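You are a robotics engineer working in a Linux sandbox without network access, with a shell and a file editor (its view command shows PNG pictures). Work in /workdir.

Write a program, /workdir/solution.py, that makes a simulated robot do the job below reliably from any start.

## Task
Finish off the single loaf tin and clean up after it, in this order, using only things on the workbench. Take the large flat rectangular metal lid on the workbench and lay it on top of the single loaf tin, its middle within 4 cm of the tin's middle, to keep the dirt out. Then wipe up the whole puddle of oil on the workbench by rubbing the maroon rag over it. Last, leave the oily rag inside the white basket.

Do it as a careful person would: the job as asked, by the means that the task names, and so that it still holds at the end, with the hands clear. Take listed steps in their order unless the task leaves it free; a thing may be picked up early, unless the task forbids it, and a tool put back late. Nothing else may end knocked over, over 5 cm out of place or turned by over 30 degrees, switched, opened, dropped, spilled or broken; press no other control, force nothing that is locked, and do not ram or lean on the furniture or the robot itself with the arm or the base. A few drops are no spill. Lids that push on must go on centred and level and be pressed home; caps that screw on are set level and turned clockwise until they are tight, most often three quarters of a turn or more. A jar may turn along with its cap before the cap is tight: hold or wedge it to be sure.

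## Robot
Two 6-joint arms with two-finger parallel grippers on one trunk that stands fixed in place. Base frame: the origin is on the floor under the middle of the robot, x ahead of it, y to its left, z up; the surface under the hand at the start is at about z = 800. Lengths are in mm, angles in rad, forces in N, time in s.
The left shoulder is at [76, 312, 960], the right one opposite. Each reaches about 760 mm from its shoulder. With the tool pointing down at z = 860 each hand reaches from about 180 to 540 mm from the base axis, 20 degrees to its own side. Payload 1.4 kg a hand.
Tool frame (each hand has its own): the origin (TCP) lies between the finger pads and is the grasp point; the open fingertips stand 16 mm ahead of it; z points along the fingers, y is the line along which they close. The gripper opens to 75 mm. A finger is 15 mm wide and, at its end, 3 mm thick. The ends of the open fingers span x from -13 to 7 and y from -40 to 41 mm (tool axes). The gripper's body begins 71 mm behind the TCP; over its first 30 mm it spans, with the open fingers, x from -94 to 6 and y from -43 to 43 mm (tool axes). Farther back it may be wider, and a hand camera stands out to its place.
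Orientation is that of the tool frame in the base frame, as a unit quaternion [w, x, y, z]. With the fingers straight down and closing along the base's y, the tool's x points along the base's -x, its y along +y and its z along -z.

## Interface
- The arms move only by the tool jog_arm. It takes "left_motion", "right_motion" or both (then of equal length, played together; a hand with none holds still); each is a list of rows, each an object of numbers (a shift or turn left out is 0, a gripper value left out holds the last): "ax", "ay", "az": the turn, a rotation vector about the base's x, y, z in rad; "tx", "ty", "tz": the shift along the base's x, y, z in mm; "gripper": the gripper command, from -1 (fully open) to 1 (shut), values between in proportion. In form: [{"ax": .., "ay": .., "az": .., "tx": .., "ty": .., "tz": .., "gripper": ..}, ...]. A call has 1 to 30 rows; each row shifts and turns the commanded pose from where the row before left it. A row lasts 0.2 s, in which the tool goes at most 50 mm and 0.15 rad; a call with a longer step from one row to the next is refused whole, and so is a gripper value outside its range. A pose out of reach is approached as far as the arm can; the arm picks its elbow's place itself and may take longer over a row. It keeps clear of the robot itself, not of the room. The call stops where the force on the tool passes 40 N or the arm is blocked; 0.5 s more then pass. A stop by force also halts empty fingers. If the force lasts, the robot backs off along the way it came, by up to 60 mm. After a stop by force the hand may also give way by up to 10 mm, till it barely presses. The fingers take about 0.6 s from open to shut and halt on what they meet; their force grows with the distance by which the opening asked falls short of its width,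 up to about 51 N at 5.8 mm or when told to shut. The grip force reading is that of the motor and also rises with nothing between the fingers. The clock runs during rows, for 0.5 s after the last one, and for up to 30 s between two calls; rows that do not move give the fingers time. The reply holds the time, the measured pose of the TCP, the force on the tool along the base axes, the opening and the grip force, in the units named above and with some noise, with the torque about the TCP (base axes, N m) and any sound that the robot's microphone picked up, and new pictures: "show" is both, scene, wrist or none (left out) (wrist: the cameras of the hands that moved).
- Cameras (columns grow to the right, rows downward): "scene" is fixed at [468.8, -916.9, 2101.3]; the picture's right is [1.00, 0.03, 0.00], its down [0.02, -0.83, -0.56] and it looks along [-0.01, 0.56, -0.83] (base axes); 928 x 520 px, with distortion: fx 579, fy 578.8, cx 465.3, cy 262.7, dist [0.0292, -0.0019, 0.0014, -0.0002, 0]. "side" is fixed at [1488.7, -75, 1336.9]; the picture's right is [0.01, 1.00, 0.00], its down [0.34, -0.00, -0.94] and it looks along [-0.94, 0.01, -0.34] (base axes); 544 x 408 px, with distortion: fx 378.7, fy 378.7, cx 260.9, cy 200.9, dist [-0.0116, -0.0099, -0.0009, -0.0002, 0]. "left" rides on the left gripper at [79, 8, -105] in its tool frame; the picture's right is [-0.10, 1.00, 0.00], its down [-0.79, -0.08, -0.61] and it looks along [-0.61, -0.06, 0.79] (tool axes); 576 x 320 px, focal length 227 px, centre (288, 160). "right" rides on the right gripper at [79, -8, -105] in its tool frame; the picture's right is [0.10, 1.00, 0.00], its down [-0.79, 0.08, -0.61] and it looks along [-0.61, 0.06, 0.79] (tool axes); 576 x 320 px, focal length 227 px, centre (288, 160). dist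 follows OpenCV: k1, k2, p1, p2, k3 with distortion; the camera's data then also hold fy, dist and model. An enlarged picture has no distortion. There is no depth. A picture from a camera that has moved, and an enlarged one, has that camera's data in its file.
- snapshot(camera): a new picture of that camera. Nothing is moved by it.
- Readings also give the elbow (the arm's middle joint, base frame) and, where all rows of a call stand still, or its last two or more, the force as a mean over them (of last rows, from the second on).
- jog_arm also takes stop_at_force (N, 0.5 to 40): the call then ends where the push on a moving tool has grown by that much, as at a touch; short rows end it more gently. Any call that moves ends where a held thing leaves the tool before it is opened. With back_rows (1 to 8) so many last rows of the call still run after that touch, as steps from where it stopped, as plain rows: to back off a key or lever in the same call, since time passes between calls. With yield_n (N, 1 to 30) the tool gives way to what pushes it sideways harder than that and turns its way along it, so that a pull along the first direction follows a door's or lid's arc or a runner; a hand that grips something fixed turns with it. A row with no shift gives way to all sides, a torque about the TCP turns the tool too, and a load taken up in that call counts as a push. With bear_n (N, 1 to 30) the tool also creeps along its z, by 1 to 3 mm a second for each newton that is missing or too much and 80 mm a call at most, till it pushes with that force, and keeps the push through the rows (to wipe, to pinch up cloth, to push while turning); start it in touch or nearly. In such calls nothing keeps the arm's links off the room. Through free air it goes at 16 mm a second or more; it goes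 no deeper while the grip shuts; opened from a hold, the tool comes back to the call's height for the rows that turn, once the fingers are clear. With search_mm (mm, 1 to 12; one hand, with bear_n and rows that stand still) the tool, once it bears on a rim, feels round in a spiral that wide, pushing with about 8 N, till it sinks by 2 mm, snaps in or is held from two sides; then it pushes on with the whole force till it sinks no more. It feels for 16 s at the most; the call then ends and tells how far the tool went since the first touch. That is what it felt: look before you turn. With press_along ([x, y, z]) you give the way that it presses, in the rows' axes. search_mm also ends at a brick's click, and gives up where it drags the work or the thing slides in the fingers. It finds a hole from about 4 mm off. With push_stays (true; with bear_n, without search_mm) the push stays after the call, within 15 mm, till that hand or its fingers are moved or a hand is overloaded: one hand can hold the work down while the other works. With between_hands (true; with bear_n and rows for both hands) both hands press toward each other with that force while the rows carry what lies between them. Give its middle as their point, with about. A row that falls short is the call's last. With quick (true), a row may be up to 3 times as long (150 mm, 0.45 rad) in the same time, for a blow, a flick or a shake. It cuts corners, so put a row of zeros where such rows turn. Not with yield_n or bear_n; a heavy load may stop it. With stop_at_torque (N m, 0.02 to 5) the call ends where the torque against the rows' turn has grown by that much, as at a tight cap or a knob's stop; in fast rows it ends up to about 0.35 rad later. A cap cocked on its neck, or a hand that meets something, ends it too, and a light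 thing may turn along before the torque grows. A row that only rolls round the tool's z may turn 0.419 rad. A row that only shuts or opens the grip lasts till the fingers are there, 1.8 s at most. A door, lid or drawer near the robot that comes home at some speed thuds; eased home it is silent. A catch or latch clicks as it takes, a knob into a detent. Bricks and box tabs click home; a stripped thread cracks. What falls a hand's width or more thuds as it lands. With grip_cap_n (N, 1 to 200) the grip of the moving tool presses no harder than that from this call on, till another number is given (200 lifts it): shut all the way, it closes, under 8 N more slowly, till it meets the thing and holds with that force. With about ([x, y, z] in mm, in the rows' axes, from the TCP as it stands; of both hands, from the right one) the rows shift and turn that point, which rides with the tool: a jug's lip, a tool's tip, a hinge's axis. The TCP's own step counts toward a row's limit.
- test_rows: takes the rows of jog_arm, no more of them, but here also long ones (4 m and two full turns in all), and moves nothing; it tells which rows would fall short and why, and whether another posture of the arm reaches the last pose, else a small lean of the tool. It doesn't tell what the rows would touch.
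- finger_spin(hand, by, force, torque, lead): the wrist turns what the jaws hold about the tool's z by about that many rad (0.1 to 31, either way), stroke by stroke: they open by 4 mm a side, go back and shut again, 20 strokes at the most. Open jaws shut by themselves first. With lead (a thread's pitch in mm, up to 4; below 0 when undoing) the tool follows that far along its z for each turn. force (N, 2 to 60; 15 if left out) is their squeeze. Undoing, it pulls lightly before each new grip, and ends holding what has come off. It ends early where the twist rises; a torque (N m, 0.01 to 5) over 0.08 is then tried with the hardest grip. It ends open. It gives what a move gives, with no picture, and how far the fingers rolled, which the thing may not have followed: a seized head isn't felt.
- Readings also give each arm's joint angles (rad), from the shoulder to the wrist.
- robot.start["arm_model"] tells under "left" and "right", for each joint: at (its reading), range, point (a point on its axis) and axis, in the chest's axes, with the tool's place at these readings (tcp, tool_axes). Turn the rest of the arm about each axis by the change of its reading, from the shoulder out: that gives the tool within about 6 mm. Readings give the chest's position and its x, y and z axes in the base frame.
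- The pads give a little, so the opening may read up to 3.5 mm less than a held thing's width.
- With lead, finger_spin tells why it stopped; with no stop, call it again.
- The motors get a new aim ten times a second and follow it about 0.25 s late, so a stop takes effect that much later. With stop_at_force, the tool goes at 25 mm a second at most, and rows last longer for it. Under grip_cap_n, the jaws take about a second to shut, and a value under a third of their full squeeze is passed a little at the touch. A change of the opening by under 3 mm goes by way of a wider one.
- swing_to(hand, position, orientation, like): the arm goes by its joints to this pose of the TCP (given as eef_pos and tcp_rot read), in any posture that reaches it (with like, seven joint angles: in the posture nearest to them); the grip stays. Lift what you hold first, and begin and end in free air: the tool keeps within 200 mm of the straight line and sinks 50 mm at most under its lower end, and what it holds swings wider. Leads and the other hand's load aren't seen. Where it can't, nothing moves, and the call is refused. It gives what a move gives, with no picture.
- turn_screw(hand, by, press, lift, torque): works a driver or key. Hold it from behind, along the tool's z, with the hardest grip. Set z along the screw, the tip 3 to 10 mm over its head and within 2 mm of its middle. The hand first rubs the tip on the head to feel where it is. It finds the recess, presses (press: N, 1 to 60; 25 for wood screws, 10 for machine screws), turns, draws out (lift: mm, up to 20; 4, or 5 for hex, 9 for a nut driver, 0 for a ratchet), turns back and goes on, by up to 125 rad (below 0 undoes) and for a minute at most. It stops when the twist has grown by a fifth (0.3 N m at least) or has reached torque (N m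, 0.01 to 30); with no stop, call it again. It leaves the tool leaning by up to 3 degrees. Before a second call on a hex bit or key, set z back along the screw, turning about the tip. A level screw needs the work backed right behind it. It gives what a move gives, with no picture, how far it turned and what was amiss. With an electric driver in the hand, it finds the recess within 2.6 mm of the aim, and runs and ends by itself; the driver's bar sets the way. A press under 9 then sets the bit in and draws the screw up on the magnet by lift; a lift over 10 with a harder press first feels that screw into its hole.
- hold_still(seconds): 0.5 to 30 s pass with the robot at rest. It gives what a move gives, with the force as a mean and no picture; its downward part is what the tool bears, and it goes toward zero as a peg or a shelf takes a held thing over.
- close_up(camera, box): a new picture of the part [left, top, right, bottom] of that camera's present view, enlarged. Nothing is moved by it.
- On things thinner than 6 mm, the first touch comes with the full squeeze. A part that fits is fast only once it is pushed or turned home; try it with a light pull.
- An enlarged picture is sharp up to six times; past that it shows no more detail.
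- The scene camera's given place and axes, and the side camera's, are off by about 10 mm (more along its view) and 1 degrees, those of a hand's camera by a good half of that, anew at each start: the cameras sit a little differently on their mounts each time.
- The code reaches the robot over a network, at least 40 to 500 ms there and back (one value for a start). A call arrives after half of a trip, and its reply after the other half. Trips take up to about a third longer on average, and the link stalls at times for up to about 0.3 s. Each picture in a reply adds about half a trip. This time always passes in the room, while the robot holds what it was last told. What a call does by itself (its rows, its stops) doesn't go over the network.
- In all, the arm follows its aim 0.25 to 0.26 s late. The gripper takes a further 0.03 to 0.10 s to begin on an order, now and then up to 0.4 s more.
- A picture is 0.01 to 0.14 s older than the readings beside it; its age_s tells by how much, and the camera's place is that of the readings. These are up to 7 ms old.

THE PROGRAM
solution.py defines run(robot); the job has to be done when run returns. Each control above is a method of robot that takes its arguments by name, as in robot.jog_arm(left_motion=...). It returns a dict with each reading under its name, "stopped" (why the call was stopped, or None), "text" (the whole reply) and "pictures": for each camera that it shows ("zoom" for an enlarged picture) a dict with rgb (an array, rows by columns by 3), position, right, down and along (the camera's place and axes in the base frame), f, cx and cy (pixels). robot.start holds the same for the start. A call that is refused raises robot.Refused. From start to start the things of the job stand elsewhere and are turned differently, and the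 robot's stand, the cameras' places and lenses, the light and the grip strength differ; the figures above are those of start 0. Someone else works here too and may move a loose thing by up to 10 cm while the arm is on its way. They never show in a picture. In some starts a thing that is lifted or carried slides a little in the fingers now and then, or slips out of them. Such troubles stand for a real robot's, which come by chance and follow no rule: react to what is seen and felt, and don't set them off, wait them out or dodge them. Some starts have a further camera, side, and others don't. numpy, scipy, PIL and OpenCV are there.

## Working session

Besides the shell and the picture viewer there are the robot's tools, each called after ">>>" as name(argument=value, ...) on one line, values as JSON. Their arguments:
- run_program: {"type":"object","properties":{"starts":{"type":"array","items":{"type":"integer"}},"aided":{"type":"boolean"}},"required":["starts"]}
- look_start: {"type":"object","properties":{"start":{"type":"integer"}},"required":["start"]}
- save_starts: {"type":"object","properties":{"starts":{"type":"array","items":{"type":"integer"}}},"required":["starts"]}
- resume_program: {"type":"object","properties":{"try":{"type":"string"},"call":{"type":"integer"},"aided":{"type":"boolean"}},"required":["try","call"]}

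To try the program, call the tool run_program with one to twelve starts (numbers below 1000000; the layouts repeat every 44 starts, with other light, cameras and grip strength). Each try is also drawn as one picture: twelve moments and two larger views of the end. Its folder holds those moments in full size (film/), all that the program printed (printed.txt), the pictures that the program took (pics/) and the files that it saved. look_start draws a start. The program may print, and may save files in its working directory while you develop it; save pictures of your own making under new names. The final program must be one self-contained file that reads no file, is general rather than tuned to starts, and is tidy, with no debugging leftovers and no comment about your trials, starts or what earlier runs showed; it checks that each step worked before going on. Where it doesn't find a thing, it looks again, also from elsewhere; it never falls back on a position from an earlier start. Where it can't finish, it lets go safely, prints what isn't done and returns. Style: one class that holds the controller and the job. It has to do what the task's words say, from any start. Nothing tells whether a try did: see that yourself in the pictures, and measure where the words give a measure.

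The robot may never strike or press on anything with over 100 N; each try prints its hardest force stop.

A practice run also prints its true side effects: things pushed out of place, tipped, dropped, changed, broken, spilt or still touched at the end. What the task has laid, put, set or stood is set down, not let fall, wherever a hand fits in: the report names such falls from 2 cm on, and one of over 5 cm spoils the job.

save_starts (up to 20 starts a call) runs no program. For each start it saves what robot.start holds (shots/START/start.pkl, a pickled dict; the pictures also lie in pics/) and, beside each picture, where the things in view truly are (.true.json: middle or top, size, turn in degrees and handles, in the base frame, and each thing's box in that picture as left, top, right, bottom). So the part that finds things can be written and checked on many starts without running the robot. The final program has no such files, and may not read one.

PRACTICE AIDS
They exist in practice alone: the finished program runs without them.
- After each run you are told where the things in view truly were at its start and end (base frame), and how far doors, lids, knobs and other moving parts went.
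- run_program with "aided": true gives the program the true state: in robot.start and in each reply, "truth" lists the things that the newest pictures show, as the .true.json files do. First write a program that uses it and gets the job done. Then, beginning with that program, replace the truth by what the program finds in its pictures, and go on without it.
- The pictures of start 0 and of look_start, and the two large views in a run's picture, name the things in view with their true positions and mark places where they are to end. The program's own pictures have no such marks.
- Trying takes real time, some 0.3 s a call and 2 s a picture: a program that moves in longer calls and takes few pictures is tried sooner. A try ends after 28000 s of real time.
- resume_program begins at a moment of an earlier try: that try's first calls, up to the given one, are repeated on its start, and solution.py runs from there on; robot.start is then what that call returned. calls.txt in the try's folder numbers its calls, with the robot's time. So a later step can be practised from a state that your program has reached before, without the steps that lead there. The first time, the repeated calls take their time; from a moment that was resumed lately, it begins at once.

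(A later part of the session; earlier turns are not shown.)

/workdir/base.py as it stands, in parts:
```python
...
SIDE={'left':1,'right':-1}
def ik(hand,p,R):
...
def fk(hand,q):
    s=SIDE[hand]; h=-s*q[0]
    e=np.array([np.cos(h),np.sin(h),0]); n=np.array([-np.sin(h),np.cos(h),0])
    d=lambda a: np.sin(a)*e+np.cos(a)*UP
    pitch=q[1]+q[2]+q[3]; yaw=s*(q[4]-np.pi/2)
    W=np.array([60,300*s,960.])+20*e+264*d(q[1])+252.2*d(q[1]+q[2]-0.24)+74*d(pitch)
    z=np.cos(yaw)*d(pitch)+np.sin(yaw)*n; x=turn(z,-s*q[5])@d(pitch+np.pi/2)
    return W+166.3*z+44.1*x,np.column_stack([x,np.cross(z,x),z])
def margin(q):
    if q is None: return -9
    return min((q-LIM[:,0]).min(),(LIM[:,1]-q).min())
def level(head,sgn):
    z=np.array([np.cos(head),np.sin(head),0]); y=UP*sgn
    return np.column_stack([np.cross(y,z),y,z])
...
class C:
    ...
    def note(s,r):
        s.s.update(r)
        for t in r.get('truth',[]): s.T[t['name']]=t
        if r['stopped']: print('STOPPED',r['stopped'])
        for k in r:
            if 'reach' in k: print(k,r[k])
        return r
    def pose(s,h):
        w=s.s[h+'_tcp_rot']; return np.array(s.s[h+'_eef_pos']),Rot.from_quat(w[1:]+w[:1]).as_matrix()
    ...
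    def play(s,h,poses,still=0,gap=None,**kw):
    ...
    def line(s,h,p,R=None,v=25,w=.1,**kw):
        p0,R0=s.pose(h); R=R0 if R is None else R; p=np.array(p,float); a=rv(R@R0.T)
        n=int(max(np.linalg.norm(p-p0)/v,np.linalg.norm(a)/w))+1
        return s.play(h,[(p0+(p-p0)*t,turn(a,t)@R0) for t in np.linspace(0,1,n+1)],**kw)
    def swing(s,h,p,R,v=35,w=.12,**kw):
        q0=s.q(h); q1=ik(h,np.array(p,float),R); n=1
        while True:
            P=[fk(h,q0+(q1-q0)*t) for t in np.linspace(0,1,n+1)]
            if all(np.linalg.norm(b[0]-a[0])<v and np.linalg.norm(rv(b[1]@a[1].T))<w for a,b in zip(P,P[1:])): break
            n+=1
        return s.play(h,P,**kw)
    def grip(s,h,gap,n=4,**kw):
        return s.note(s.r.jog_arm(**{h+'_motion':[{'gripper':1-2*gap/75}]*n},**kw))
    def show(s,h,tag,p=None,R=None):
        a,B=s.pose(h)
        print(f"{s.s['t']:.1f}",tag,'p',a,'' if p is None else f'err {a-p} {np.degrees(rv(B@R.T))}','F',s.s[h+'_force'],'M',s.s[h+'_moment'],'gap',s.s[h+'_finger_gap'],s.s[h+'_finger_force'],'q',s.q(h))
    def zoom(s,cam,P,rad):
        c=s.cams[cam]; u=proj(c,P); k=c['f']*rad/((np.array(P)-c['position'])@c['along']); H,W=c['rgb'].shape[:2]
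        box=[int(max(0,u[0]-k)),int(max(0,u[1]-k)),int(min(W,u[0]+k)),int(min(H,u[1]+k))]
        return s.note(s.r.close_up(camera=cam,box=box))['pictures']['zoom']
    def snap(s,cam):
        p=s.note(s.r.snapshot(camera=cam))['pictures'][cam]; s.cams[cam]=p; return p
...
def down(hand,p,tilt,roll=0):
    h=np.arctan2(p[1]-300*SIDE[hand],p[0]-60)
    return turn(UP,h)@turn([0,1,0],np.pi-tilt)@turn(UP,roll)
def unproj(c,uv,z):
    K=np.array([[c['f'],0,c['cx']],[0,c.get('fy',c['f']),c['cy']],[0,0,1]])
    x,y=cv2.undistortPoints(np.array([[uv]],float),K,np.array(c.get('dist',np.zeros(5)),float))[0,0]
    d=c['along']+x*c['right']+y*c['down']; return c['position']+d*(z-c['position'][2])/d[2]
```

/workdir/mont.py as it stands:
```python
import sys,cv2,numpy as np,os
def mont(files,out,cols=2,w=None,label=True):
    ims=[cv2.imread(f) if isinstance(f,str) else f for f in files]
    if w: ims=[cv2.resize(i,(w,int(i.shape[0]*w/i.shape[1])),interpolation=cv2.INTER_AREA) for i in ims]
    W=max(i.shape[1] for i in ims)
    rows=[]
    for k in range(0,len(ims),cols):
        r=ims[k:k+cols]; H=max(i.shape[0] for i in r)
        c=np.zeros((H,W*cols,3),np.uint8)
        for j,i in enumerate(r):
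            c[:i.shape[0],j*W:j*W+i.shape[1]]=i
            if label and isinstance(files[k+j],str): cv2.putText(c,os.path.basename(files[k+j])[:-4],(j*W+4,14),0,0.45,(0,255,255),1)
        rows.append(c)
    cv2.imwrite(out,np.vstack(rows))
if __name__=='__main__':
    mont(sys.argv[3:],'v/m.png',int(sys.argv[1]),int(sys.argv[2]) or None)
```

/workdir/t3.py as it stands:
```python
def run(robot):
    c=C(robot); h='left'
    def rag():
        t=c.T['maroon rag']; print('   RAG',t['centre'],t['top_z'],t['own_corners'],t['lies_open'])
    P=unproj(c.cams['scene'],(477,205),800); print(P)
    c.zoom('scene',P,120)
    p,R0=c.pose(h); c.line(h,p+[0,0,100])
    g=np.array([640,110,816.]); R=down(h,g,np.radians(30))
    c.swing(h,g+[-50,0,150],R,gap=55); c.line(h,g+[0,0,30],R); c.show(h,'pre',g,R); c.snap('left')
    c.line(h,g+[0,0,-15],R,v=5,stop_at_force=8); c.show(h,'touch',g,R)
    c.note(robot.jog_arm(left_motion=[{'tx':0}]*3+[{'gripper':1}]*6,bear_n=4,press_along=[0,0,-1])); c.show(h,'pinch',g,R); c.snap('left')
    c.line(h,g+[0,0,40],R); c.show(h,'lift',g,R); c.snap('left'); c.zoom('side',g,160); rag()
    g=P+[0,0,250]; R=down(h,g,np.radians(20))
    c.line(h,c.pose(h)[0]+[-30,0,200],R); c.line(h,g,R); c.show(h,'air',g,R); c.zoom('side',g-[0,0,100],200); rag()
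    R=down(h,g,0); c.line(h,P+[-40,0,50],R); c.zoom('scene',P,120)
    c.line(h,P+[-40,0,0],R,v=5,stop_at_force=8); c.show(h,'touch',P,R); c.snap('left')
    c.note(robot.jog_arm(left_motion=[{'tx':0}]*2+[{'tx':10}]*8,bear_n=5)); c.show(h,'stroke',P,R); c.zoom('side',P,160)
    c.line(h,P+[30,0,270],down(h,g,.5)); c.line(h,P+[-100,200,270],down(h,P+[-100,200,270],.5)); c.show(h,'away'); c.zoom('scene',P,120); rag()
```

View /workdir/v/m.png

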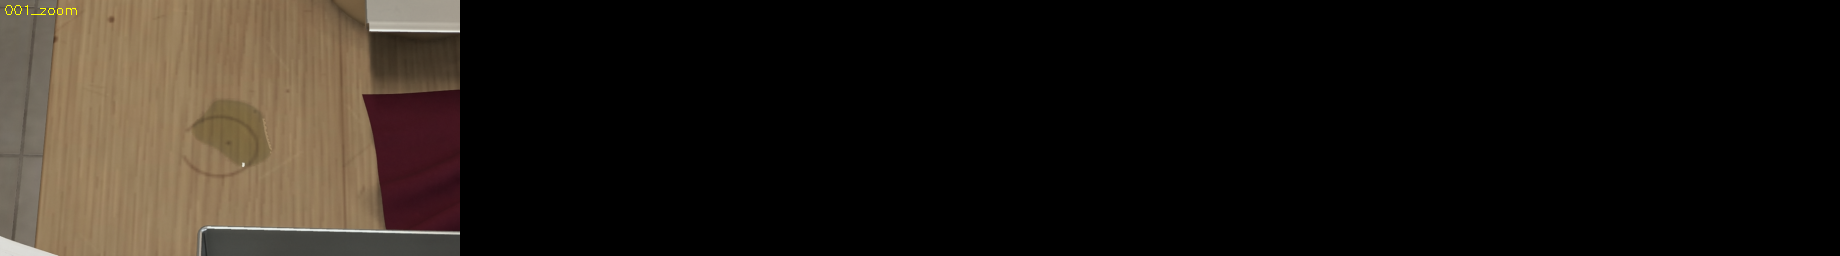

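```bash
cd /workdir; python3 - <<'E'
s=open('t3.py').read()
s=s.replace("c.swing(h,g+[-50,0,150],R,gap=55)","c.swing(h,g+[-50,0,150],down(h,g,.9),gap=55)").replace("np.radians(30))","np.radians(33))").replace("[640,110,816.]","[635,100,816.]")
s=s.replace("R=down(h,g,np.radians(20))","R=down(h,g,.9)").replace("down(h,g,.5)","down(h,g,.9)").replace("270],.5)","270],.9)")
open('t3.py','w').write(s)
E
cat base.py t3.py > solution.py
```

```text
(no output)
```

>>> run_program(starts=[0], aided=true)

```text
start 0: the program ran to its end; ended at 34 s after 23 calls; force stops 0; side effects: none; picture: runs/007_start0/film.png
truly, at the start (base frame, mm): large tin lid middle [650.0, 366.0, 885.0], turned 0.0 degrees; large loaf tin middle [597.0, -101.0, 855.0], turned 89.0 degrees; maroon rag middle [713.0, 100.0, 808.0], its own corners [[589.0, 197.0, 800.0], [606.0, -28.0, 803.0], [818.0, 52.0, 800.0], [824.0, 214.0, 802.0]], 77% lying open; white basket middle [475.0, -409.0, 850.0], turned -96.0 degrees; 21 cm round tin middle [650.0, 370.0, 840.0], turned -90.0 degrees; striped drying cloth middle [450.0, 951.0, 801.0], its own corners [[330.0, 1083.0, 801.0], [316.0, 835.0, 803.0], [570.0, 821.0, 801.0], [581.0, 1070.0, 803.0]], 97% lying open
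truly, at the end (base frame, mm): large tin lid middle [650.0, 366.0, 885.0], turned 0.0 degrees; large loaf tin middle [597.0, -101.0, 855.0], turned 89.0 degrees; maroon rag middle [713.0, 100.0, 808.0], its own corners [[589.0, 197.0, 800.0], [606.0, -28.0, 803.0], [818.0, 52.0, 800.0], [824.0, 214.0, 802.0]], 77% lying open; white basket middle [475.0, -409.0, 850.0], turned -96.0 degrees; 21 cm round tin middle [650.0, 370.0, 840.0], turned -90.0 degrees
truly, parts that move: spray bottle trigger turns from 0 (shut) to 20 (open) degrees: -0 at the start, -0 to -0 on the way, -0 at the end
[474.55 153.7  800.  ]
8.2 pre p [630.9  97.9 837.7] err [-4.1 -2.1 21.7] [0.39 1.06 0.64] F [-12.5, 4.7, -0.8] M [-0.02, -0.04, -0.02] gap 55.0 0.0 q [0.34 1.18 0.62 0.79 1.58 0.01]
STOPPED stopped in row 5 (left hand): the force on the tool changed by as much as was asked; the commanded pose now lies on the row's line, as far along as the tool got
10.0 touch p [638.   95.8 834.1] err [ 3.  -4.2 18.1] [-0.16 -0.8   0.21] F [0.4, -0.4, -0.6] M [0.02, -0.04, 0.04] gap 55.0 0.0 q [0.34 1.17 0.65 0.72 1.58 0.01]
12.8 pinch p [639.7  94.3 822.4] err [ 4.7 -5.7  6.4] [-0.57 -1.94  0.14] F [-9.2, 3.0, 1.6] M [0.02, -0.02, 0.0] gap 0.0 35.4 q [0.34 1.16 0.73 0.64 1.58 0.01]
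14.1 lift p [632.9  99.8 844.4] err [-2.1 -0.2 28.4] [0.49 1.04 0.31] F [12.0, -4.9, 1.1] M [0.02, 0.06, 0.05] gap 0.0 35.0 q [0.34 1.2  0.56 0.83 1.58 0.01]
   RAG [713.0, 100.0, 808.0] 829.0 [[589.0, 197.0, 800.0], [606.0, -28.0, 803.0], [818.0, 52.0, 800.0], [824.0, 214.0, 802.0]] 0.77
18.9 air p [ 475.8  153.1 1058.2] err [ 1.25 -0.6   8.2 ] [-0.37 -0.88  0.03] F [5.2, -2.7, 2.7] M [0.06, 0.0, 0.01] gap 0.0 34.9 q [0.34 0.02 1.73 0.47 1.57 0.  ]
   RAG [713.0, 100.0, 808.0] 829.0 [[589.0, 197.0, 800.0], [606.0, -28.0, 803.0], [818.0, 52.0, 800.0], [824.0, 214.0, 802.0]] 0.77
24.9 touch p [438.  152.2 814.4] err [-36.55  -1.5   14.4 ] [-0.12 -0.68 -0.01] F [0.7, 0.3, 6.6] M [-0.01, -0.04, -0.04] gap 0.0 35.2 q [0.37 0.81 1.36 0.96 1.57 0.03]
27.8 stroke p [474.7 155.7 808.4] err [0.15 2.   8.4 ] [1.4  9.54 0.14] F [-4.1, 0.2, 5.9] M [-0.07, 0.09, 0.03] gap 0.0 35.4 q [ 0.33  1.24  0.59  1.47  1.54 -0.01]
33.7 away p [ 376.4  355.3 1074.7]  F [-2.2, 0.2, -2.0] M [0.02, -0.1, -0.07] gap 0.0 35.0 q [-0.17 -0.42  2.01  0.64  1.58  0.  ]
   RAG [713.0, 100.0, 808.0] 829.0 [[589.0, 197.0, 800.0], [606.0, -28.0, 803.0], [818.0, 52.0, 800.0], [824.0, 214.0, 802.0]] 0.77
```

```bash
cd /workdir; cat > t3.py <<'E'
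def run(robot):
    c=C(robot); h='left'
    def rag():
        t=c.T['maroon rag']; print('   RAG',t['centre'],t['top_z'],t['own_corners'],t['lies_open'])
    P=unproj(c.cams['scene'],(477,205),800); print(P)
    p,R0=c.pose(h); c.line(h,p+[0,0,100])
    g=np.array([635,100,816.]); R=down(h,g,np.radians(33))
    c.swing(h,g+[-50,0,150],down(h,g,.9),gap=55); c.line(h,g+[0,0,30],R); c.show(h,'pre',g,R); c.snap('left')
    for i in range(7):
        c.note(robot.jog_arm(left_motion=[{'tz':-4}]*2)); c.show(h,'dn',g,R)
    c.grip(h,0); c.show(h,'pinch',g,R); c.snap('left')
    c.line(h,g+[-10,0,50],R); c.show(h,'lift',g,R); c.snap('left'); c.zoom('side',g,160); rag()
    g=P+[0,0,250]; R=down(h,g,.9)
    c.line(h,c.pose(h)[0]+[-30,0,200],R); c.line(h,g,R); c.show(h,'air',g,R); c.zoom('side',g-[0,0,100],200); rag()
    R=down(h,g,0.2); c.line(h,P+[40,0,40],R); c.zoom('scene',P,120)
    for i in range(5):
        c.note(robot.jog_arm(left_motion=[{'tz':-4}]*2)); c.show(h,'dn',P,R)
    c.snap('left')
    c.note(robot.jog_arm(left_motion=[{'tx':-10}]*8)); c.show(h,'stroke',P,R); c.zoom('side',P,160)
    c.line(h,P+[-40,0,270],down(h,g,.9)); c.line(h,P+[-100,200,270],down(h,P+[-100,200,270],.9)); c.show(h,'away'); c.zoom('scene',P,120); rag()
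E
cat base.py t3.py > solution.py
```

```text
(no output)
```

>>> run_program(starts=[0], aided=true)

```text
start 0: the program ran to its end; ended at 40 s after 32 calls; force stops 0; side effects: rag is still touched; picture: runs/008_start0/film.png
truly, at the start (base frame, mm): large tin lid middle [650.0, 366.0, 885.0], turned 0.0 degrees; large loaf tin middle [597.0, -101.0, 855.0], turned 89.0 degrees; maroon rag middle [713.0, 100.0, 808.0], its own corners [[589.0, 197.0, 800.0], [606.0, -28.0, 803.0], [818.0, 52.0, 800.0], [824.0, 214.0, 802.0]], 77% lying open; white basket middle [475.0, -409.0, 850.0], turned -96.0 degrees; 21 cm round tin middle [650.0, 370.0, 840.0], turned -90.0 degrees; striped drying cloth middle [450.0, 951.0, 801.0], its own corners [[330.0, 1083.0, 801.0], [316.0, 835.0, 803.0], [570.0, 821.0, 801.0], [581.0, 1070.0, 803.0]], 97% lying open
truly, at the end (base frame, mm): large tin lid middle [650.0, 366.0, 885.0], turned 0.0 degrees; large loaf tin middle [597.0, -101.0, 855.0], turned 89.0 degrees; maroon rag middle [409.0, 356.0, 999.0], its own corners [[340.0, 356.0, 961.0], [409.0, 332.0, 974.0], [436.0, 328.0, 903.0], [414.0, 403.0, 885.0]], 13% lying open; white basket middle [475.0, -409.0, 850.0], turned -96.0 degrees; 21 cm round tin middle [650.0, 370.0, 840.0], turned -90.0 degrees
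truly, parts that move: spray bottle trigger turns from 0 (shut) to 20 (open) degrees: -0 at the start, -0 to -0 on the way, -0 at the end
.5 dn p [637.4  96.  810.7] err [ 2.4 -4.  -5.3] [-0.18 -0.57  0.42] F [-2.3, 0.2, 2.3] M [0.02, 0.08, 0.04] gap 55.0 0.1 q [0.34 1.19 0.72 0.65 1.58 0.01]
14.5 dn p [641.2  94.8 809.9] err [ 6.2 -5.2 -6.1] [-0.58 -1.57  0.36] F [-0.7, -0.9, 2.6] M [-0.02, 0.04, 0.02] gap 55.0 0.1 q [0.34 1.19 0.72 0.62 1.58 0.01]
15.6 dn p [644.9  93.1 809.4] err [ 9.9 -6.9 -6.6] [-0.97 -2.6   0.29] F [-4.8, 1.8, 4.4] M [0.0, 0.03, -0.01] gap 55.0 0.1 q [0.34 1.19 0.73 0.59 1.58 0.01]
18.2 pinch p [647.   91.3 807.2] err [12.  -8.7 -8.8] [-1.46 -3.04  0.04] F [-4.5, 1.2, 2.6] M [-0.02, 0.0, 0.04] gap 2.1 51.3 q [0.34 1.19 0.74 0.57 1.57 0.01]
19.7 lift p [611.7 105.4 832.3] err [-23.3   5.4  16.3] [1.42 3.98 0.05] F [10.8, -3.1, -1.1] M [-0.04, -0.03, 0.07] gap 2.1 50.8 q [0.34 1.11 0.76 0.78 1.58 0.01]
   RAG [680.0, 105.0, 807.0] 843.0 [[542.0, 189.0, 800.0], [566.0, -1.0, 801.0], [804.0, 8.0, 801.0], [773.0, 239.0, 805.0]] 0.85
24.2 air p [ 477.1  150.9 1059.9] err [ 2.55 -2.8   9.9 ] [-0.47 -1.48  0.03] F [3.9, -2.2, 3.2] M [-0.03, -0.03, 0.04] gap 2.1 51.1 q [0.34 0.02 1.73 0.46 1.58 0.  ]
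   RAG [498.0, 135.0, 987.0] 1074.0 [[438.0, 154.0, 950.0], [440.0, 143.0, 985.0], [506.0, 95.0, 884.0], [526.0, 196.0, 877.0]] 0.19
28.1 dn p [511.5 154.4 837.7] err [36.95  0.7  37.7 ] [-0.07 -0.17  0.23] F [-4.7, 2.2, 1.0] M [0.0, -0.01, 0.03] gap 2.1 50.8 q [ 0.31  0.87  1.14  0.93  1.57 -0.02]
29.2 dn p [512.5 154.  830.9] err [37.95  0.3  30.9 ] [-0.11 -0.39  0.23] F [-1.7, 0.4, 1.9] M [0.0, 0.05, 0.03] gap 2.1 51.0 q [ 0.31  0.88  1.15  0.91  1.57 -0.02]
30.2 dn p [513.1 153.3 824.2] err [38.55 -0.4  24.2 ] [-0.15 -0.63  0.22] F [0.2, 0.4, 2.7] M [-0.01, 0.02, 0.04] gap 2.1 51.3 q [ 0.31  0.88  1.17  0.88  1.57 -0.02]
31.3 dn p [514.4 152.5 820.4] err [39.85 -1.2  20.4 ] [-0.19 -0.97  0.11] F [-1.8, 0.7, 5.6] M [0.03, 0.02, 0.01] gap 2.1 51.4 q [ 0.31  0.89  1.18  0.86  1.57 -0.02]
32.4 dn p [515.5 152.9 817.9] err [40.95 -0.8  17.9 ] [-0.38 -1.29  0.22] F [-0.1, 0.1, 5.5] M [-0.01, -0.03, 0.01] gap 2.1 51.5 q [ 0.31  0.89  1.19  0.85  1.57 -0.02]
34.8 stroke p [461.5 151.1 813.9] err [-13.05  -2.6   13.9 ] [-1.21 -6.08  0.3 ] F [6.1, -0.4, 3.1] M [-0.01, -0.09, -0.08] gap 2.1 50.9 q [0.36 0.62 1.67 0.54 1.59 0.02]
40.2 away p [ 374.8  352.4 1075.1]  F [2.0, -1.8, 0.8] M [0.04, -0.02, 0.02] gap 2.1 51.6 q [-0.17 -0.42  2.    0.66  1.57  0.  ]
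   RAG [408.0, 361.0, 998.0] 1091.0 [[338.0, 357.0, 962.0], [410.0, 338.0, 972.0], [442.0, 338.0, 903.0], [402.0, 406.0, 885.0]] 0.13
```

```bash
cd /workdir; head -8 runs/008_start0/printed.txt; python3 mont.py 3 576 $(ls runs/008_start0/pics/*.png | grep -v -e /000 -e scene -e side)
```

```text
[474.55 153.7  800.  ]
8.1 pre p [630.9  97.7 837.9] err [-4.1 -2.3 21.9] [0.4  1.17 0.27] F [-4.4, 1.5, -0.3] M [0.01, 0.01, 0.04] gap 55.0 0.0 q [0.34 1.18 0.61 0.8  1.58 0.01]
9.3 dn p [635.1  96.1 836.6] err [ 0.1 -3.9 20.6] [0.08 0.12 0.34] F [-4.8, 1.2, 0.4] M [0.04, -0.02, 0.05] gap 55.0 0.0 q [0.34 1.18 0.62 0.76 1.58 0.01]
10.4 dn p [636.9  95.8 834.5] err [ 1.9 -4.2 18.5] [-0.18 -0.57  0.42] F [-1.0, -0.4, 3.0] M [0.06, 0.1, 0.04] gap 55.0 0.1 q [0.34 1.18 0.65 0.73 1.58 0.01]
11.4 dn p [637.1  96.1 827.8] err [ 2.1 -3.9 11.8] [-0.2  -0.68  0.42] F [-0.1, -0.2, 2.6] M [0.03, 0.05, 0.03] gap 55.0 0.0 q [0.34 1.17 0.68 0.7  1.58 0.01]
12.4 dn p [636.4  96.4 816.8] err [ 1.4 -3.6  0.8] [-0.11 -0.32  0.31] F [-0.9, -0.5, 1.2] M [0.0, 0.04, 0.02] gap 55.0 0.1 q [0.34 1.18 0.7  0.68 1.58 0.01]
13.5 dn p [637.4  96.  810.7] err [ 2.4 -4.  -5.3] [-0.18 -0.57  0.42] F [-2.3, 0.2, 2.3] M [0.02, 0.08, 0.04] gap 55.0 0.1 q [0.34 1.19 0.72 0.65 1.58 0.01]
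14.5 dn p [641.2  94.8 809.9] err [ 6.2 -5.2 -6.1] [-0.58 -1.57  0.36] F [-0.7, -0.9, 2.6] M [-0.02, 0.04, 0.02] gap 55.0 0.1 q [0.34 1.19 0.72 0.62 1.58 0.01]
```

View /workdir/v/m.png

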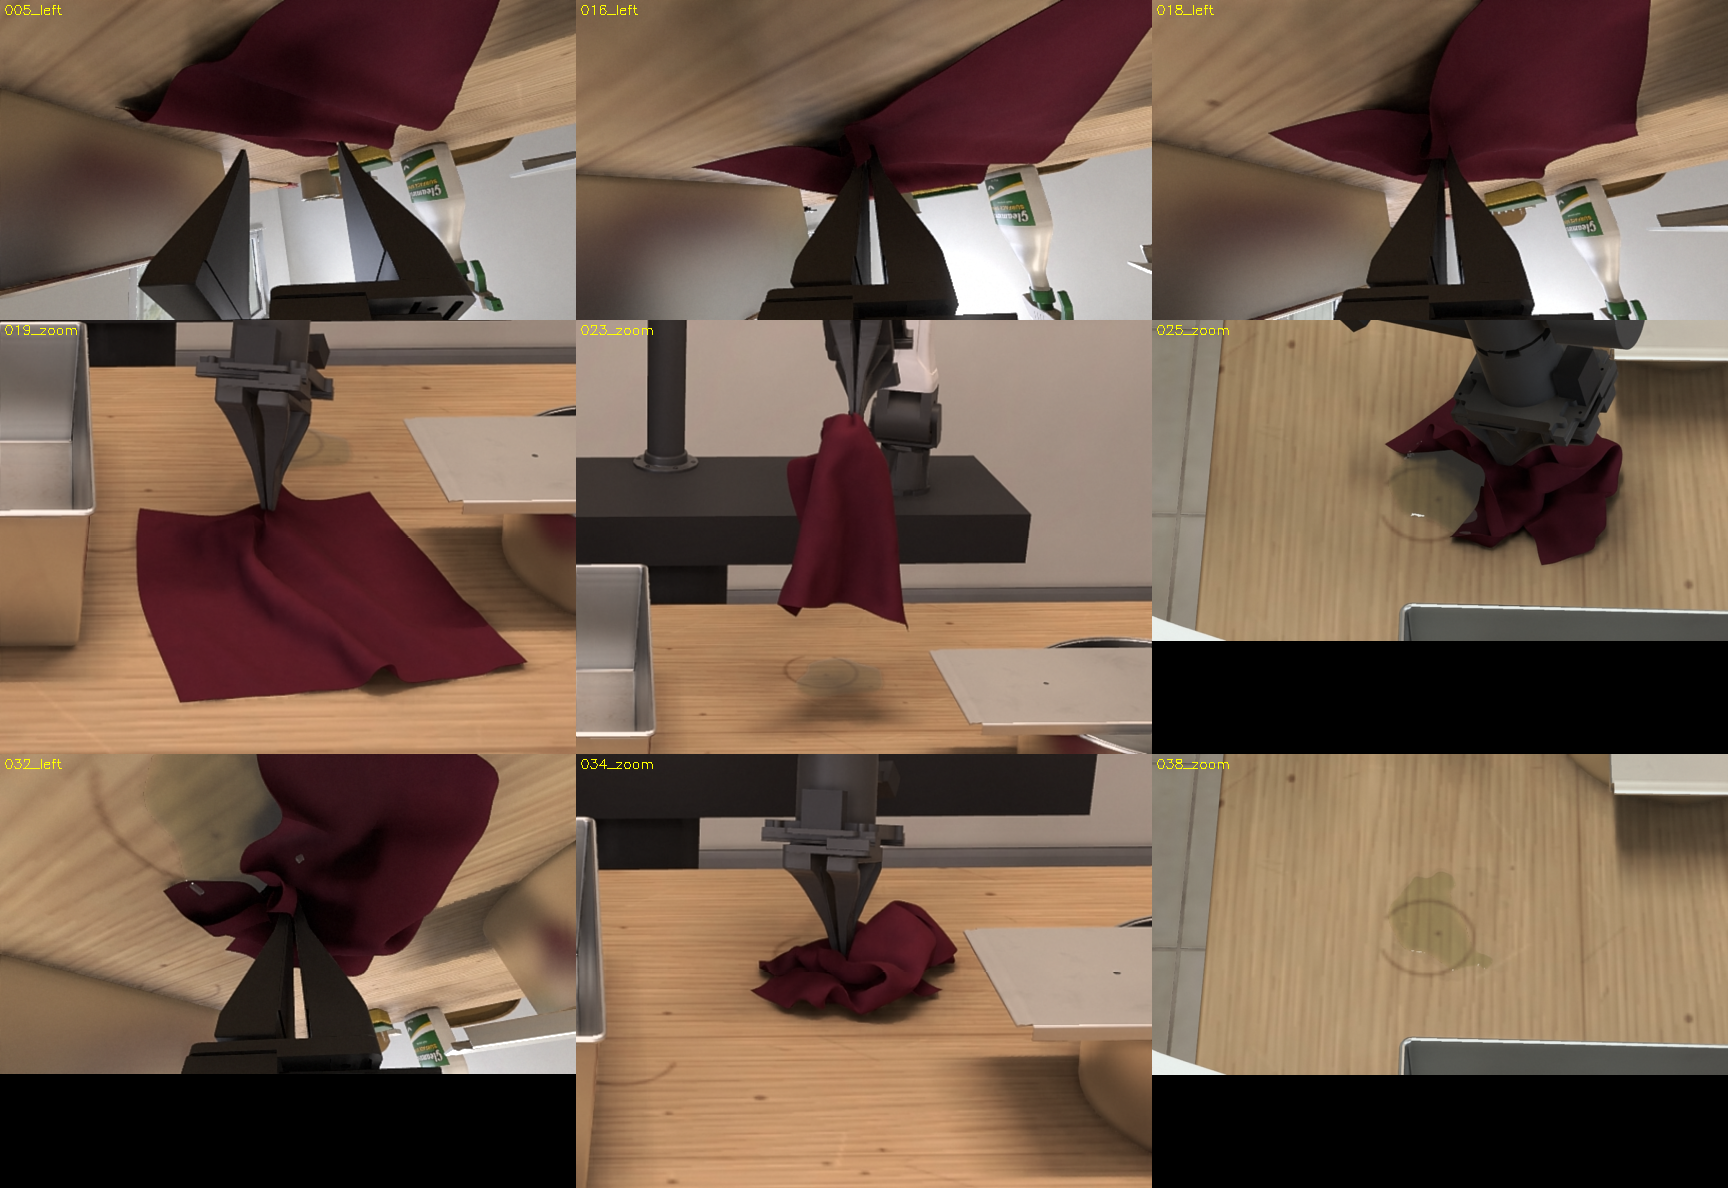

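```bash
cd /workdir; cat > t4.py <<'E'
def run(robot):
    c=C(robot); h='left'; c.snap('scene'); c.snap('side')
    P=np.array([470,150,800.])
    for k in range(4):
        R=down(h,P,0.25)
        c.line(h,P+[0,0,250],down(h,P,.9)); c.line(h,P+[0,0,40],R); c.line(h,P+[0,0,0],R,v=8); c.show(h,'dn',P,R)
        pts=[(0,0)]
        for i,y in enumerate([-45,-22,0,22,45]):
            s=(-1)**i; pts+=[(-65*s,y),(65*s,y)]
        pts+=[(0,0)]
        path=[]
        for a,b in zip(pts,pts[1:]):
            n=int(np.hypot(b[0]-a[0],b[1]-a[1])/20)+1
            path+=[(P+[*(np.array(a)+(np.array(b)-a)*t),0],R) for t in np.linspace(0,1,n+1)[1:]]
        c.play(h,[(P,R)]+path); c.show(h,'rub',P,R); c.snap('left')
        c.play(h,[(P,R),(P+[0,0,15],R)])
        c.line(h,P+[0,0,270],down(h,P,.9)); c.line(h,P+[-100,200,270],down(h,P+[-100,200,270],.9)); c.show(h,'away'); c.zoom('scene',[474.55,153.7,800],120)
E
cat base.py t4.py > solution.py
```

```text
(no output)
```

>>> resume_program(try="008_start0", call=32, aided=true)

```text
start 0: the program ran to its end; ended at 141 s after 42 calls; force stops 0; side effects: rag is still touched; picture: runs/009_start0/film.png
truly, at the start (base frame, mm): large tin lid middle [650.0, 366.0, 885.0], turned 0.0 degrees; large loaf tin middle [597.0, -101.0, 855.0], turned 89.0 degrees; maroon rag middle [713.0, 100.0, 808.0], its own corners [[589.0, 197.0, 800.0], [606.0, -28.0, 803.0], [818.0, 52.0, 800.0], [824.0, 214.0, 802.0]], 77% lying open; white basket middle [475.0, -409.0, 850.0], turned -96.0 degrees; 21 cm round tin middle [650.0, 370.0, 840.0], turned -90.0 degrees; striped drying cloth middle [450.0, 951.0, 801.0], its own corners [[330.0, 1083.0, 801.0], [316.0, 835.0, 803.0], [570.0, 821.0, 801.0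], [581.0, 1070.0, 803.0]], 97% lying open
truly, at the end (base frame, mm): large tin lid middle [650.0, 366.0, 885.0], turned 0.0 degrees; large loaf tin middle [597.0, -101.0, 855.0], turned 89.0 degrees; maroon rag middle [402.0, 351.0, 993.0], its own corners [[344.0, 370.0, 964.0], [384.0, 334.0, 975.0], [400.0, 373.0, 896.0], [417.0, 362.0, 883.0]], 16% lying open; white basket middle [475.0, -409.0, 850.0], turned -96.0 degrees; 21 cm round tin middle [650.0, 370.0, 840.0], turned -90.0 degrees
truly, parts that move: spray bottle trigger turns from 0 (shut) to 20 (open) degrees: -0 at the start, -0 to -0 on the way, -0 at the end
47.8 dn p [474.6 147.5 814.2] err [ 4.6 -2.5 14.2] [-0.62 -0.99 -0.4 ] F [-3.5, 1.3, 6.3] M [-0.02, -0.17, 0.01] gap 2.1 51.3 q [ 0.35  0.7   1.54  0.63  1.57 -0.01]
59.3 rub p [496.4 155.9 812. ] err [26.4  5.9 12. ] [ 0.72 -4.98  0.08] F [6.8, 0.0, 4.4] M [0.01, -0.06, 0.0] gap 2.1 51.2 q [ 0.34  0.72  1.52  0.57  1.61 -0.03]
65.7 away p [ 371.3  349.3 1079.5]  F [1.1, -1.7, -0.6] M [0.0, -0.11, 0.01] gap 2.1 50.6 q [-0.16 -0.45  2.02  0.65  1.57 -0.  ]
72.7 dn p [478.4 146.  815.3] err [ 8.4 -4.  15.3] [-0.74 -1.67 -0.41] F [-8.4, 2.6, 5.7] M [-0.05, -0.17, 0.0] gap 2.1 51.7 q [ 0.35  0.7   1.53  0.63  1.57 -0.01]
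84.2 rub p [499.  153.3 812.8] err [29.   3.3 12.8] [-0.01 -5.21 -0.02] F [7.0, -0.3, 5.1] M [0.0, -0.08, -0.03] gap 2.1 51.4 q [ 0.33  0.72  1.51  0.57  1.59 -0.02]
90.6 away p [ 370.5  347.4 1077.9]  F [1.6, -1.5, 0.1] M [0.03, -0.09, -0.01] gap 2.1 51.2 q [-0.15 -0.45  2.02  0.65  1.56  0.  ]
97.6 dn p [477.  145.9 815.6] err [ 7.  -4.1 15.6] [-0.92 -1.28 -0.31] F [0.1, 1.0, 7.0] M [-0.01, -0.06, 0.02] gap 2.1 51.1 q [ 0.35  0.7   1.53  0.63  1.56 -0.  ]
109.1 rub p [498.6 152.5 813.6] err [28.6  2.5 13.6] [-0.26 -5.15  0.2 ] F [8.0, -1.0, 4.2] M [0.02, -0.04, -0.04] gap 2.1 50.4 q [ 0.33  0.72  1.51  0.57  1.59 -0.02]
115.5 away p [ 371.3  346.6 1078. ]  F [2.2, -1.8, 2.2] M [-0.08, -0.04, 0.03] gap 2.1 51.4 q [-0.14 -0.45  2.01  0.66  1.58  0.01]
122.4 dn p [475.7 147.3 816.5] err [ 5.7 -2.7 16.5] [-0.56 -1.11 -0.16] F [-3.8, 2.3, 7.0] M [-0.01, -0.11, 0.0] gap 2.1 51.4 q [ 0.35  0.7   1.53  0.64  1.57 -0.  ]
133.9 rub p [497.7 150.3 814.3] err [27.7  0.3 14.3] [-0.38 -5.26  0.05] F [9.7, -0.8, 3.6] M [0.02, -0.02, -0.05] gap 2.1 51.1 q [ 0.34  0.72  1.51  0.57  1.59 -0.02]
140.5 away p [ 373.   347.2 1078. ]  F [2.4, -2.3, 1.4] M [-0.01, -0.07, 0.0] gap 2.1 51.1 q [-0.15 -0.45  2.02  0.65  1.58  0.  ]
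```

```bash
cd /workdir; ls runs/009_start0/pics/*zoom.png; cat > x.py <<'E'
import cv2,glob,numpy as np
from mont import mont
fs=['runs/007_start0/pics/001_zoom.png']+sorted(glob.glob('runs/009_start0/pics/*zoom.png'))
a=[];b=[]
for f in fs:
    im=cv2.imread(f)[:,204:724]; a.append(im)
    l=np.log(cv2.GaussianBlur(im.astype(np.float32),(0,0),2)+4)
    rg=l[...,2]-l[...,1]; gb=l[...,1]-l[...,0]
    k=np.median(rg)/np.median(gb)
    o=k*gb-rg
    b.append(cv2.cvtColor(np.clip(80+o*1200,0,255).astype(np.uint8),cv2.COLOR_GRAY2BGR))
mont(a+b,'v/m.png',len(fs),300)
E
python3 x.py
```

```text
runs/009_start0/pics/039_zoom.png
runs/009_start0/pics/055_zoom.png
runs/009_start0/pics/069_zoom.png
runs/009_start0/pics/082_zoom.png
runs/009_start0/pics/095_zoom.png
```

View /workdir/v/m.png

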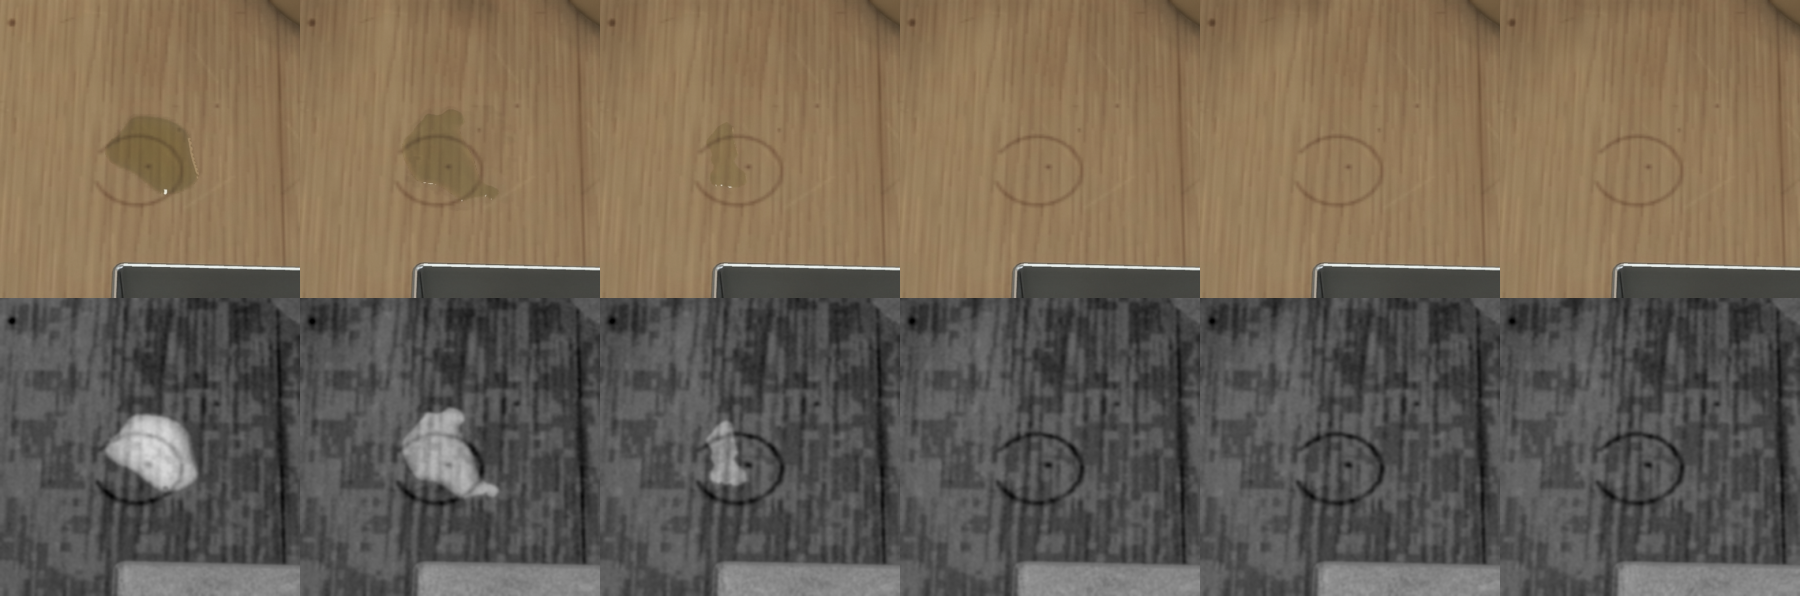

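```bash
cd /workdir; cat > t5.py <<'E'
def run(robot):
    c=C(robot); D={'T':dict(c.T)}
    for h in SIDE:
        q=c.q(h); q[1]-=.4; c.swing(h,*fk(h,q))
        c.swing(h,*fk(h,np.array([-1.4,-.2,1.8,1.0,1.571,0])),v=48,w=.145)
    D['scene']=c.snap('scene')
    if 'side' in c.cams: D['side']=c.snap('side')
    L=np.array(c.T['large tin lid']['centre']); T=np.array(c.T['large loaf tin']['centre']); B=np.array(c.T['white basket']['centre'])
    D['zlid']=c.zoom('scene',L,230); D['ztin']=c.zoom('scene',T+[0,0,55],230); D['zbasket']=c.zoom('scene',B+[0,0,50],300); D['zbeam']=c.zoom('scene',[0,0,880],400)
    D['zoil']=c.zoom('scene',L+[-170,-220,-85],150)
    D['T1']=dict(c.T); h='left'; D['w']=[]
    L=np.array(c.T['large tin lid']['centre']); T=np.array(c.T['large loaf tin']['centre'])
    for p,hd,sg in [(L+[-55,-215,110],40,-1),(L+[-60,90,110],40,1),(T+[-170,20,160],-45,-1),(T+[-90,150,160],-45,1)]:
        R=level(np.radians(hd),sg)
        if margin(ik(h,p,R))<0: continue
        c.swing(h,p+[0,0,10],R,v=48,w=.145,still=2)
        D['w'].append(dict(pose=c.pose(h),q=c.q(h),pic=c.snap('left'),z=c.zoom('scene',p,160),T=dict(c.T),hd=hd,sg=sg))
    pickle.dump(D,open('d.pkl','wb'))
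E
cat base.py t5.py > solution.py
```

```text
(no output)
```

>>> run_program(starts=[0,1,3,5,7,8], aided=true)

```text
start 0: the program ran to its end; ended at 33 s after 23 calls; force stops 0; side effects: none; picture: runs/010_start0/film.png
truly, at the start (base frame, mm): large tin lid middle [650.0, 366.0, 885.0], turned 0.0 degrees; large loaf tin middle [597.0, -101.0, 855.0], turned 89.0 degrees; maroon rag middle [713.0, 100.0, 808.0], its own corners [[589.0, 197.0, 800.0], [606.0, -28.0, 803.0], [818.0, 52.0, 800.0], [824.0, 214.0, 802.0]], 77% lying open; white basket middle [475.0, -409.0, 850.0], turned -96.0 degrees; 21 cm round tin middle [650.0, 370.0, 840.0], turned -90.0 degrees; striped drying cloth middle [450.0, 951.0, 801.0], its own corners [[330.0, 1083.0, 801.0], [316.0, 835.0, 803.0], [570.0, 821.0, 801.0], [581.0, 1070.0, 803.0]], 97% lying open
truly, at the end (base frame, mm): large tin lid middle [650.0, 366.0, 885.0], turned 0.0 degrees; large loaf tin middle [597.0, -101.0, 855.0], turned 89.0 degrees; maroon rag middle [713.0, 100.0, 808.0], its own corners [[589.0, 197.0, 800.0], [606.0, -28.0, 803.0], [818.0, 52.0, 800.0], [824.0, 214.0, 802.0]], 77% lying open; white basket middle [475.0, -409.0, 850.0], turned -96.0 degrees; 21 cm round tin middle [650.0, 370.0, 840.0], turned -90.0 degrees
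truly, parts that move: spray bottle trigger turns from 0 (shut) to 20 (open) degrees: -0 at the start, -0 to -0 on the way, -0 at the end

start 1: the program ran to its end; ended at 32 s after 23 calls; force stops 0; side effects: none; picture: runs/010_start1/film.png
truly, at the start (base frame, mm): large tin lid middle [700.0, 366.0, 885.0], turned 0.0 degrees; large loaf tin middle [676.0, -99.0, 855.0], turned -90.0 degrees; maroon rag middle [763.0, 100.0, 808.0], its own corners [[639.0, 197.0, 800.0], [656.0, -28.0, 803.0], [868.0, 52.0, 800.0], [874.0, 214.0, 802.0]], 77% lying open; white basket middle [573.0, -393.0, 850.0], turned 2.0 degrees; 21 cm round tin middle [700.0, 370.0, 840.0], turned -90.0 degrees
truly, at the end (base frame, mm): large tin lid middle [700.0, 366.0, 885.0], turned 0.0 degrees; large loaf tin middle [676.0, -99.0, 855.0], turned -90.0 degrees; maroon rag middle [763.0, 100.0, 808.0], its own corners [[639.0, 197.0, 800.0], [656.0, -28.0, 803.0], [868.0, 52.0, 800.0], [874.0, 214.0, 802.0]], 77% lying open; white basket middle [573.0, -393.0, 850.0], turned 2.0 degrees; 21 cm round tin middle [700.0, 370.0, 840.0], turned -90.0 degrees
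truly, parts that move: spray bottle trigger turns from 0 (shut) to 20 (open) degrees: -0 at the start, -0 to -0 on the way, -0 at the end

start 3: the program ran to its end; ended at 31 s after 23 calls; force stops 0; side effects: none; picture: runs/010_start3/film.png
truly, at the start (base frame, mm): large tin lid middle [650.0, 416.0, 885.0], turned 0.0 degrees; large loaf tin middle [641.0, -85.0, 855.0], turned 88.0 degrees; maroon rag middle [713.0, 150.0, 808.0], its own corners [[589.0, 247.0, 800.0], [606.0, 22.0, 803.0], [818.0, 102.0, 800.0], [824.0, 264.0, 802.0]], 77% lying open; white basket middle [608.0, -356.0, 850.0], turned -178.0 degrees; 21 cm round tin middle [650.0, 420.0, 840.0], turned -90.0 degrees
truly, at the end (base frame, mm): large tin lid middle [650.0, 416.0, 885.0], turned 0.0 degrees; large loaf tin middle [641.0, -85.0, 855.0], turned 88.0 degrees; maroon rag middle [713.0, 150.0, 808.0], its own corners [[589.0, 247.0, 800.0], [606.0, 22.0, 803.0], [818.0, 102.0, 800.0], [824.0, 264.0, 802.0]], 77% lying open; white basket middle [608.0, -356.0, 850.0], turned -178.0 degrees; 21 cm round tin middle [650.0, 420.0, 840.0], turned -90.0 degrees; sponge middle [930.0, 140.0, 816.0]
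truly, parts that move: spray bottle trigger turns from 0 (shut) to 20 (open) degrees: -0 at the start, -0 to -0 on the way, -0 at the end

start 5: the program ran to its end; ended at 40 s after 23 calls; force stops 0; side effects: none; picture: runs/010_start5/film.png
truly, at the start (base frame, mm): large tin lid middle [700.0, 366.0, 885.0], turned 0.0 degrees; large loaf tin middle [766.0, -120.0, 855.0], turned -90.0 degrees; maroon rag middle [763.0, 100.0, 808.0], its own corners [[639.0, 197.0, 800.0], [656.0, -28.0, 803.0], [868.0, 52.0, 800.0], [874.0, 214.0, 802.0]], 77% lying open; white basket middle [661.0, -405.0, 850.0], turned -85.0 degrees; 21 cm round tin middle [700.0, 370.0, 840.0], turned -90.0 degrees
truly, at the end (base frame, mm): large tin lid middle [700.0, 366.0, 885.0], turned 0.0 degrees; large loaf tin middle [766.0, -120.0, 855.0], turned -90.0 degrees; maroon rag middle [763.0, 100.0, 808.0], its own corners [[639.0, 197.0, 800.0], [656.0, -28.0, 803.0], [868.0, 52.0, 800.0], [874.0, 214.0, 802.0]], 77% lying open; white basket middle [661.0, -405.0, 850.0], turned -85.0 degrees; sponge middle [980.0, 90.0, 816.0]; 21 cm round tin middle [700.0, 370.0, 840.0], turned -90.0 degrees; spray bottle trigger middle [1048.0, 218.0, 1025.0], turned to -0.0 degrees (shut 0.0, open 20.0)
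truly, parts that move: spray bottle trigger turns from 0 (shut) to 20 (open) degrees: -0 at the start, -0 to -0 on the way, -0 at the end

start 7: the program ran to its end; ended at 31 s after 23 calls; force stops 0; side effects: none; picture: runs/010_start7/film.png
truly, at the start (base frame, mm): large tin lid middle [650.0, 366.0, 885.0], turned 0.0 degrees; large loaf tin middle [627.0, -120.0, 855.0], turned -90.0 degrees; maroon rag middle [713.0, 100.0, 808.0], its own corners [[589.0, 197.0, 800.0], [606.0, -28.0, 803.0], [818.0, 52.0, 800.0], [824.0, 214.0, 802.0]], 77% lying open; white basket middle [547.0, -375.0, 850.0], turned -90.0 degrees; 21 cm round tin middle [650.0, 370.0, 840.0], turned -90.0 degrees; striped drying cloth middle [450.0, 951.0, 801.0], its own corners [[330.0, 1083.0, 801.0], [316.0, 835.0, 803.0], [570.0, 821.0, 801.0], [581.0, 1070.0, 803.0]], 97% lying open
truly, at the end (base frame, mm): large tin lid middle [650.0, 366.0, 885.0], turned 0.0 degrees; large loaf tin middle [627.0, -120.0, 855.0], turned -90.0 degrees; maroon rag middle [713.0, 100.0, 808.0], its own corners [[589.0, 197.0, 800.0], [606.0, -28.0, 803.0], [818.0, 52.0, 800.0], [824.0, 214.0, 802.0]], 77% lying open; white basket middle [547.0, -375.0, 850.0], turned -90.0 degrees; 21 cm round tin middle [650.0, 370.0, 840.0], turned -90.0 degrees
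truly, parts that move: spray bottle trigger turns from 0 (shut) to 20 (open) degrees: -0 at the start, -0 to -0 on the way, -0 at the end

start 8: the program ran to its end; ended at 35 s after 23 calls; force stops 0; side effects: none; picture: runs/010_start8/film.png
truly, at the start (base frame, mm): large tin lid middle [700.0, 366.0, 885.0], turned 0.0 degrees; large loaf tin middle [772.0, -120.0, 855.0], turned -90.0 degrees; maroon rag middle [763.0, 100.0, 808.0], its own corners [[639.0, 197.0, 800.0], [656.0, -28.0, 803.0], [868.0, 52.0, 800.0], [874.0, 214.0, 802.0]], 77% lying open; white basket middle [701.0, -406.0, 850.0], turned -87.0 degrees; 21 cm round tin middle [700.0, 370.0, 840.0], turned -90.0 degrees
truly, at the end (base frame, mm): large tin lid middle [700.0, 366.0, 885.0], turned 0.0 degrees; large loaf tin middle [772.0, -120.0, 855.0], turned -90.0 degrees; maroon rag middle [763.0, 100.0, 808.0], its own corners [[639.0, 197.0, 800.0], [656.0, -28.0, 803.0], [868.0, 52.0, 800.0], [874.0, 214.0, 802.0]], 77% lying open; white basket middle [701.0, -406.0, 850.0], turned -87.0 degrees; sponge middle [980.0, 90.0, 816.0]; 21 cm round tin middle [700.0, 370.0, 840.0], turned -90.0 degrees; spray bottle trigger middle [1048.0, 218.0, 1025.0], turned to -0.0 degrees (shut 0.0, open 20.0); oil cup middle [1080.0, -20.0, 830.0], turned -90.0 degrees
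truly, parts that move: spray bottle trigger turns from 0 (shut) to 20 (open) degrees: -0 at the start, -0 to -0 on the way, -0 at the end
```

```bash
cd /workdir; cat > x.py <<'E'
import cv2,glob,numpy as np,pickle
from mont import mont
ims=[]
for n in (0,1,8,3):
    D=pickle.load(open(f'runs/010_start{n}/d.pkl','rb'))
    ims.append(D['zbeam']['rgb'][...,::-1])
mont(ims,'v/m.png',2)
ims=[]
for n in (0,5,8):
    D=pickle.load(open(f'runs/010_start{n}/d.pkl','rb'))
    ims+=[w['pic']['rgb'][...,::-1] for w in D['w']]
mont(ims,'v/m2.png',4,460)
E
python3 x.py
```

```text
(no output)
```

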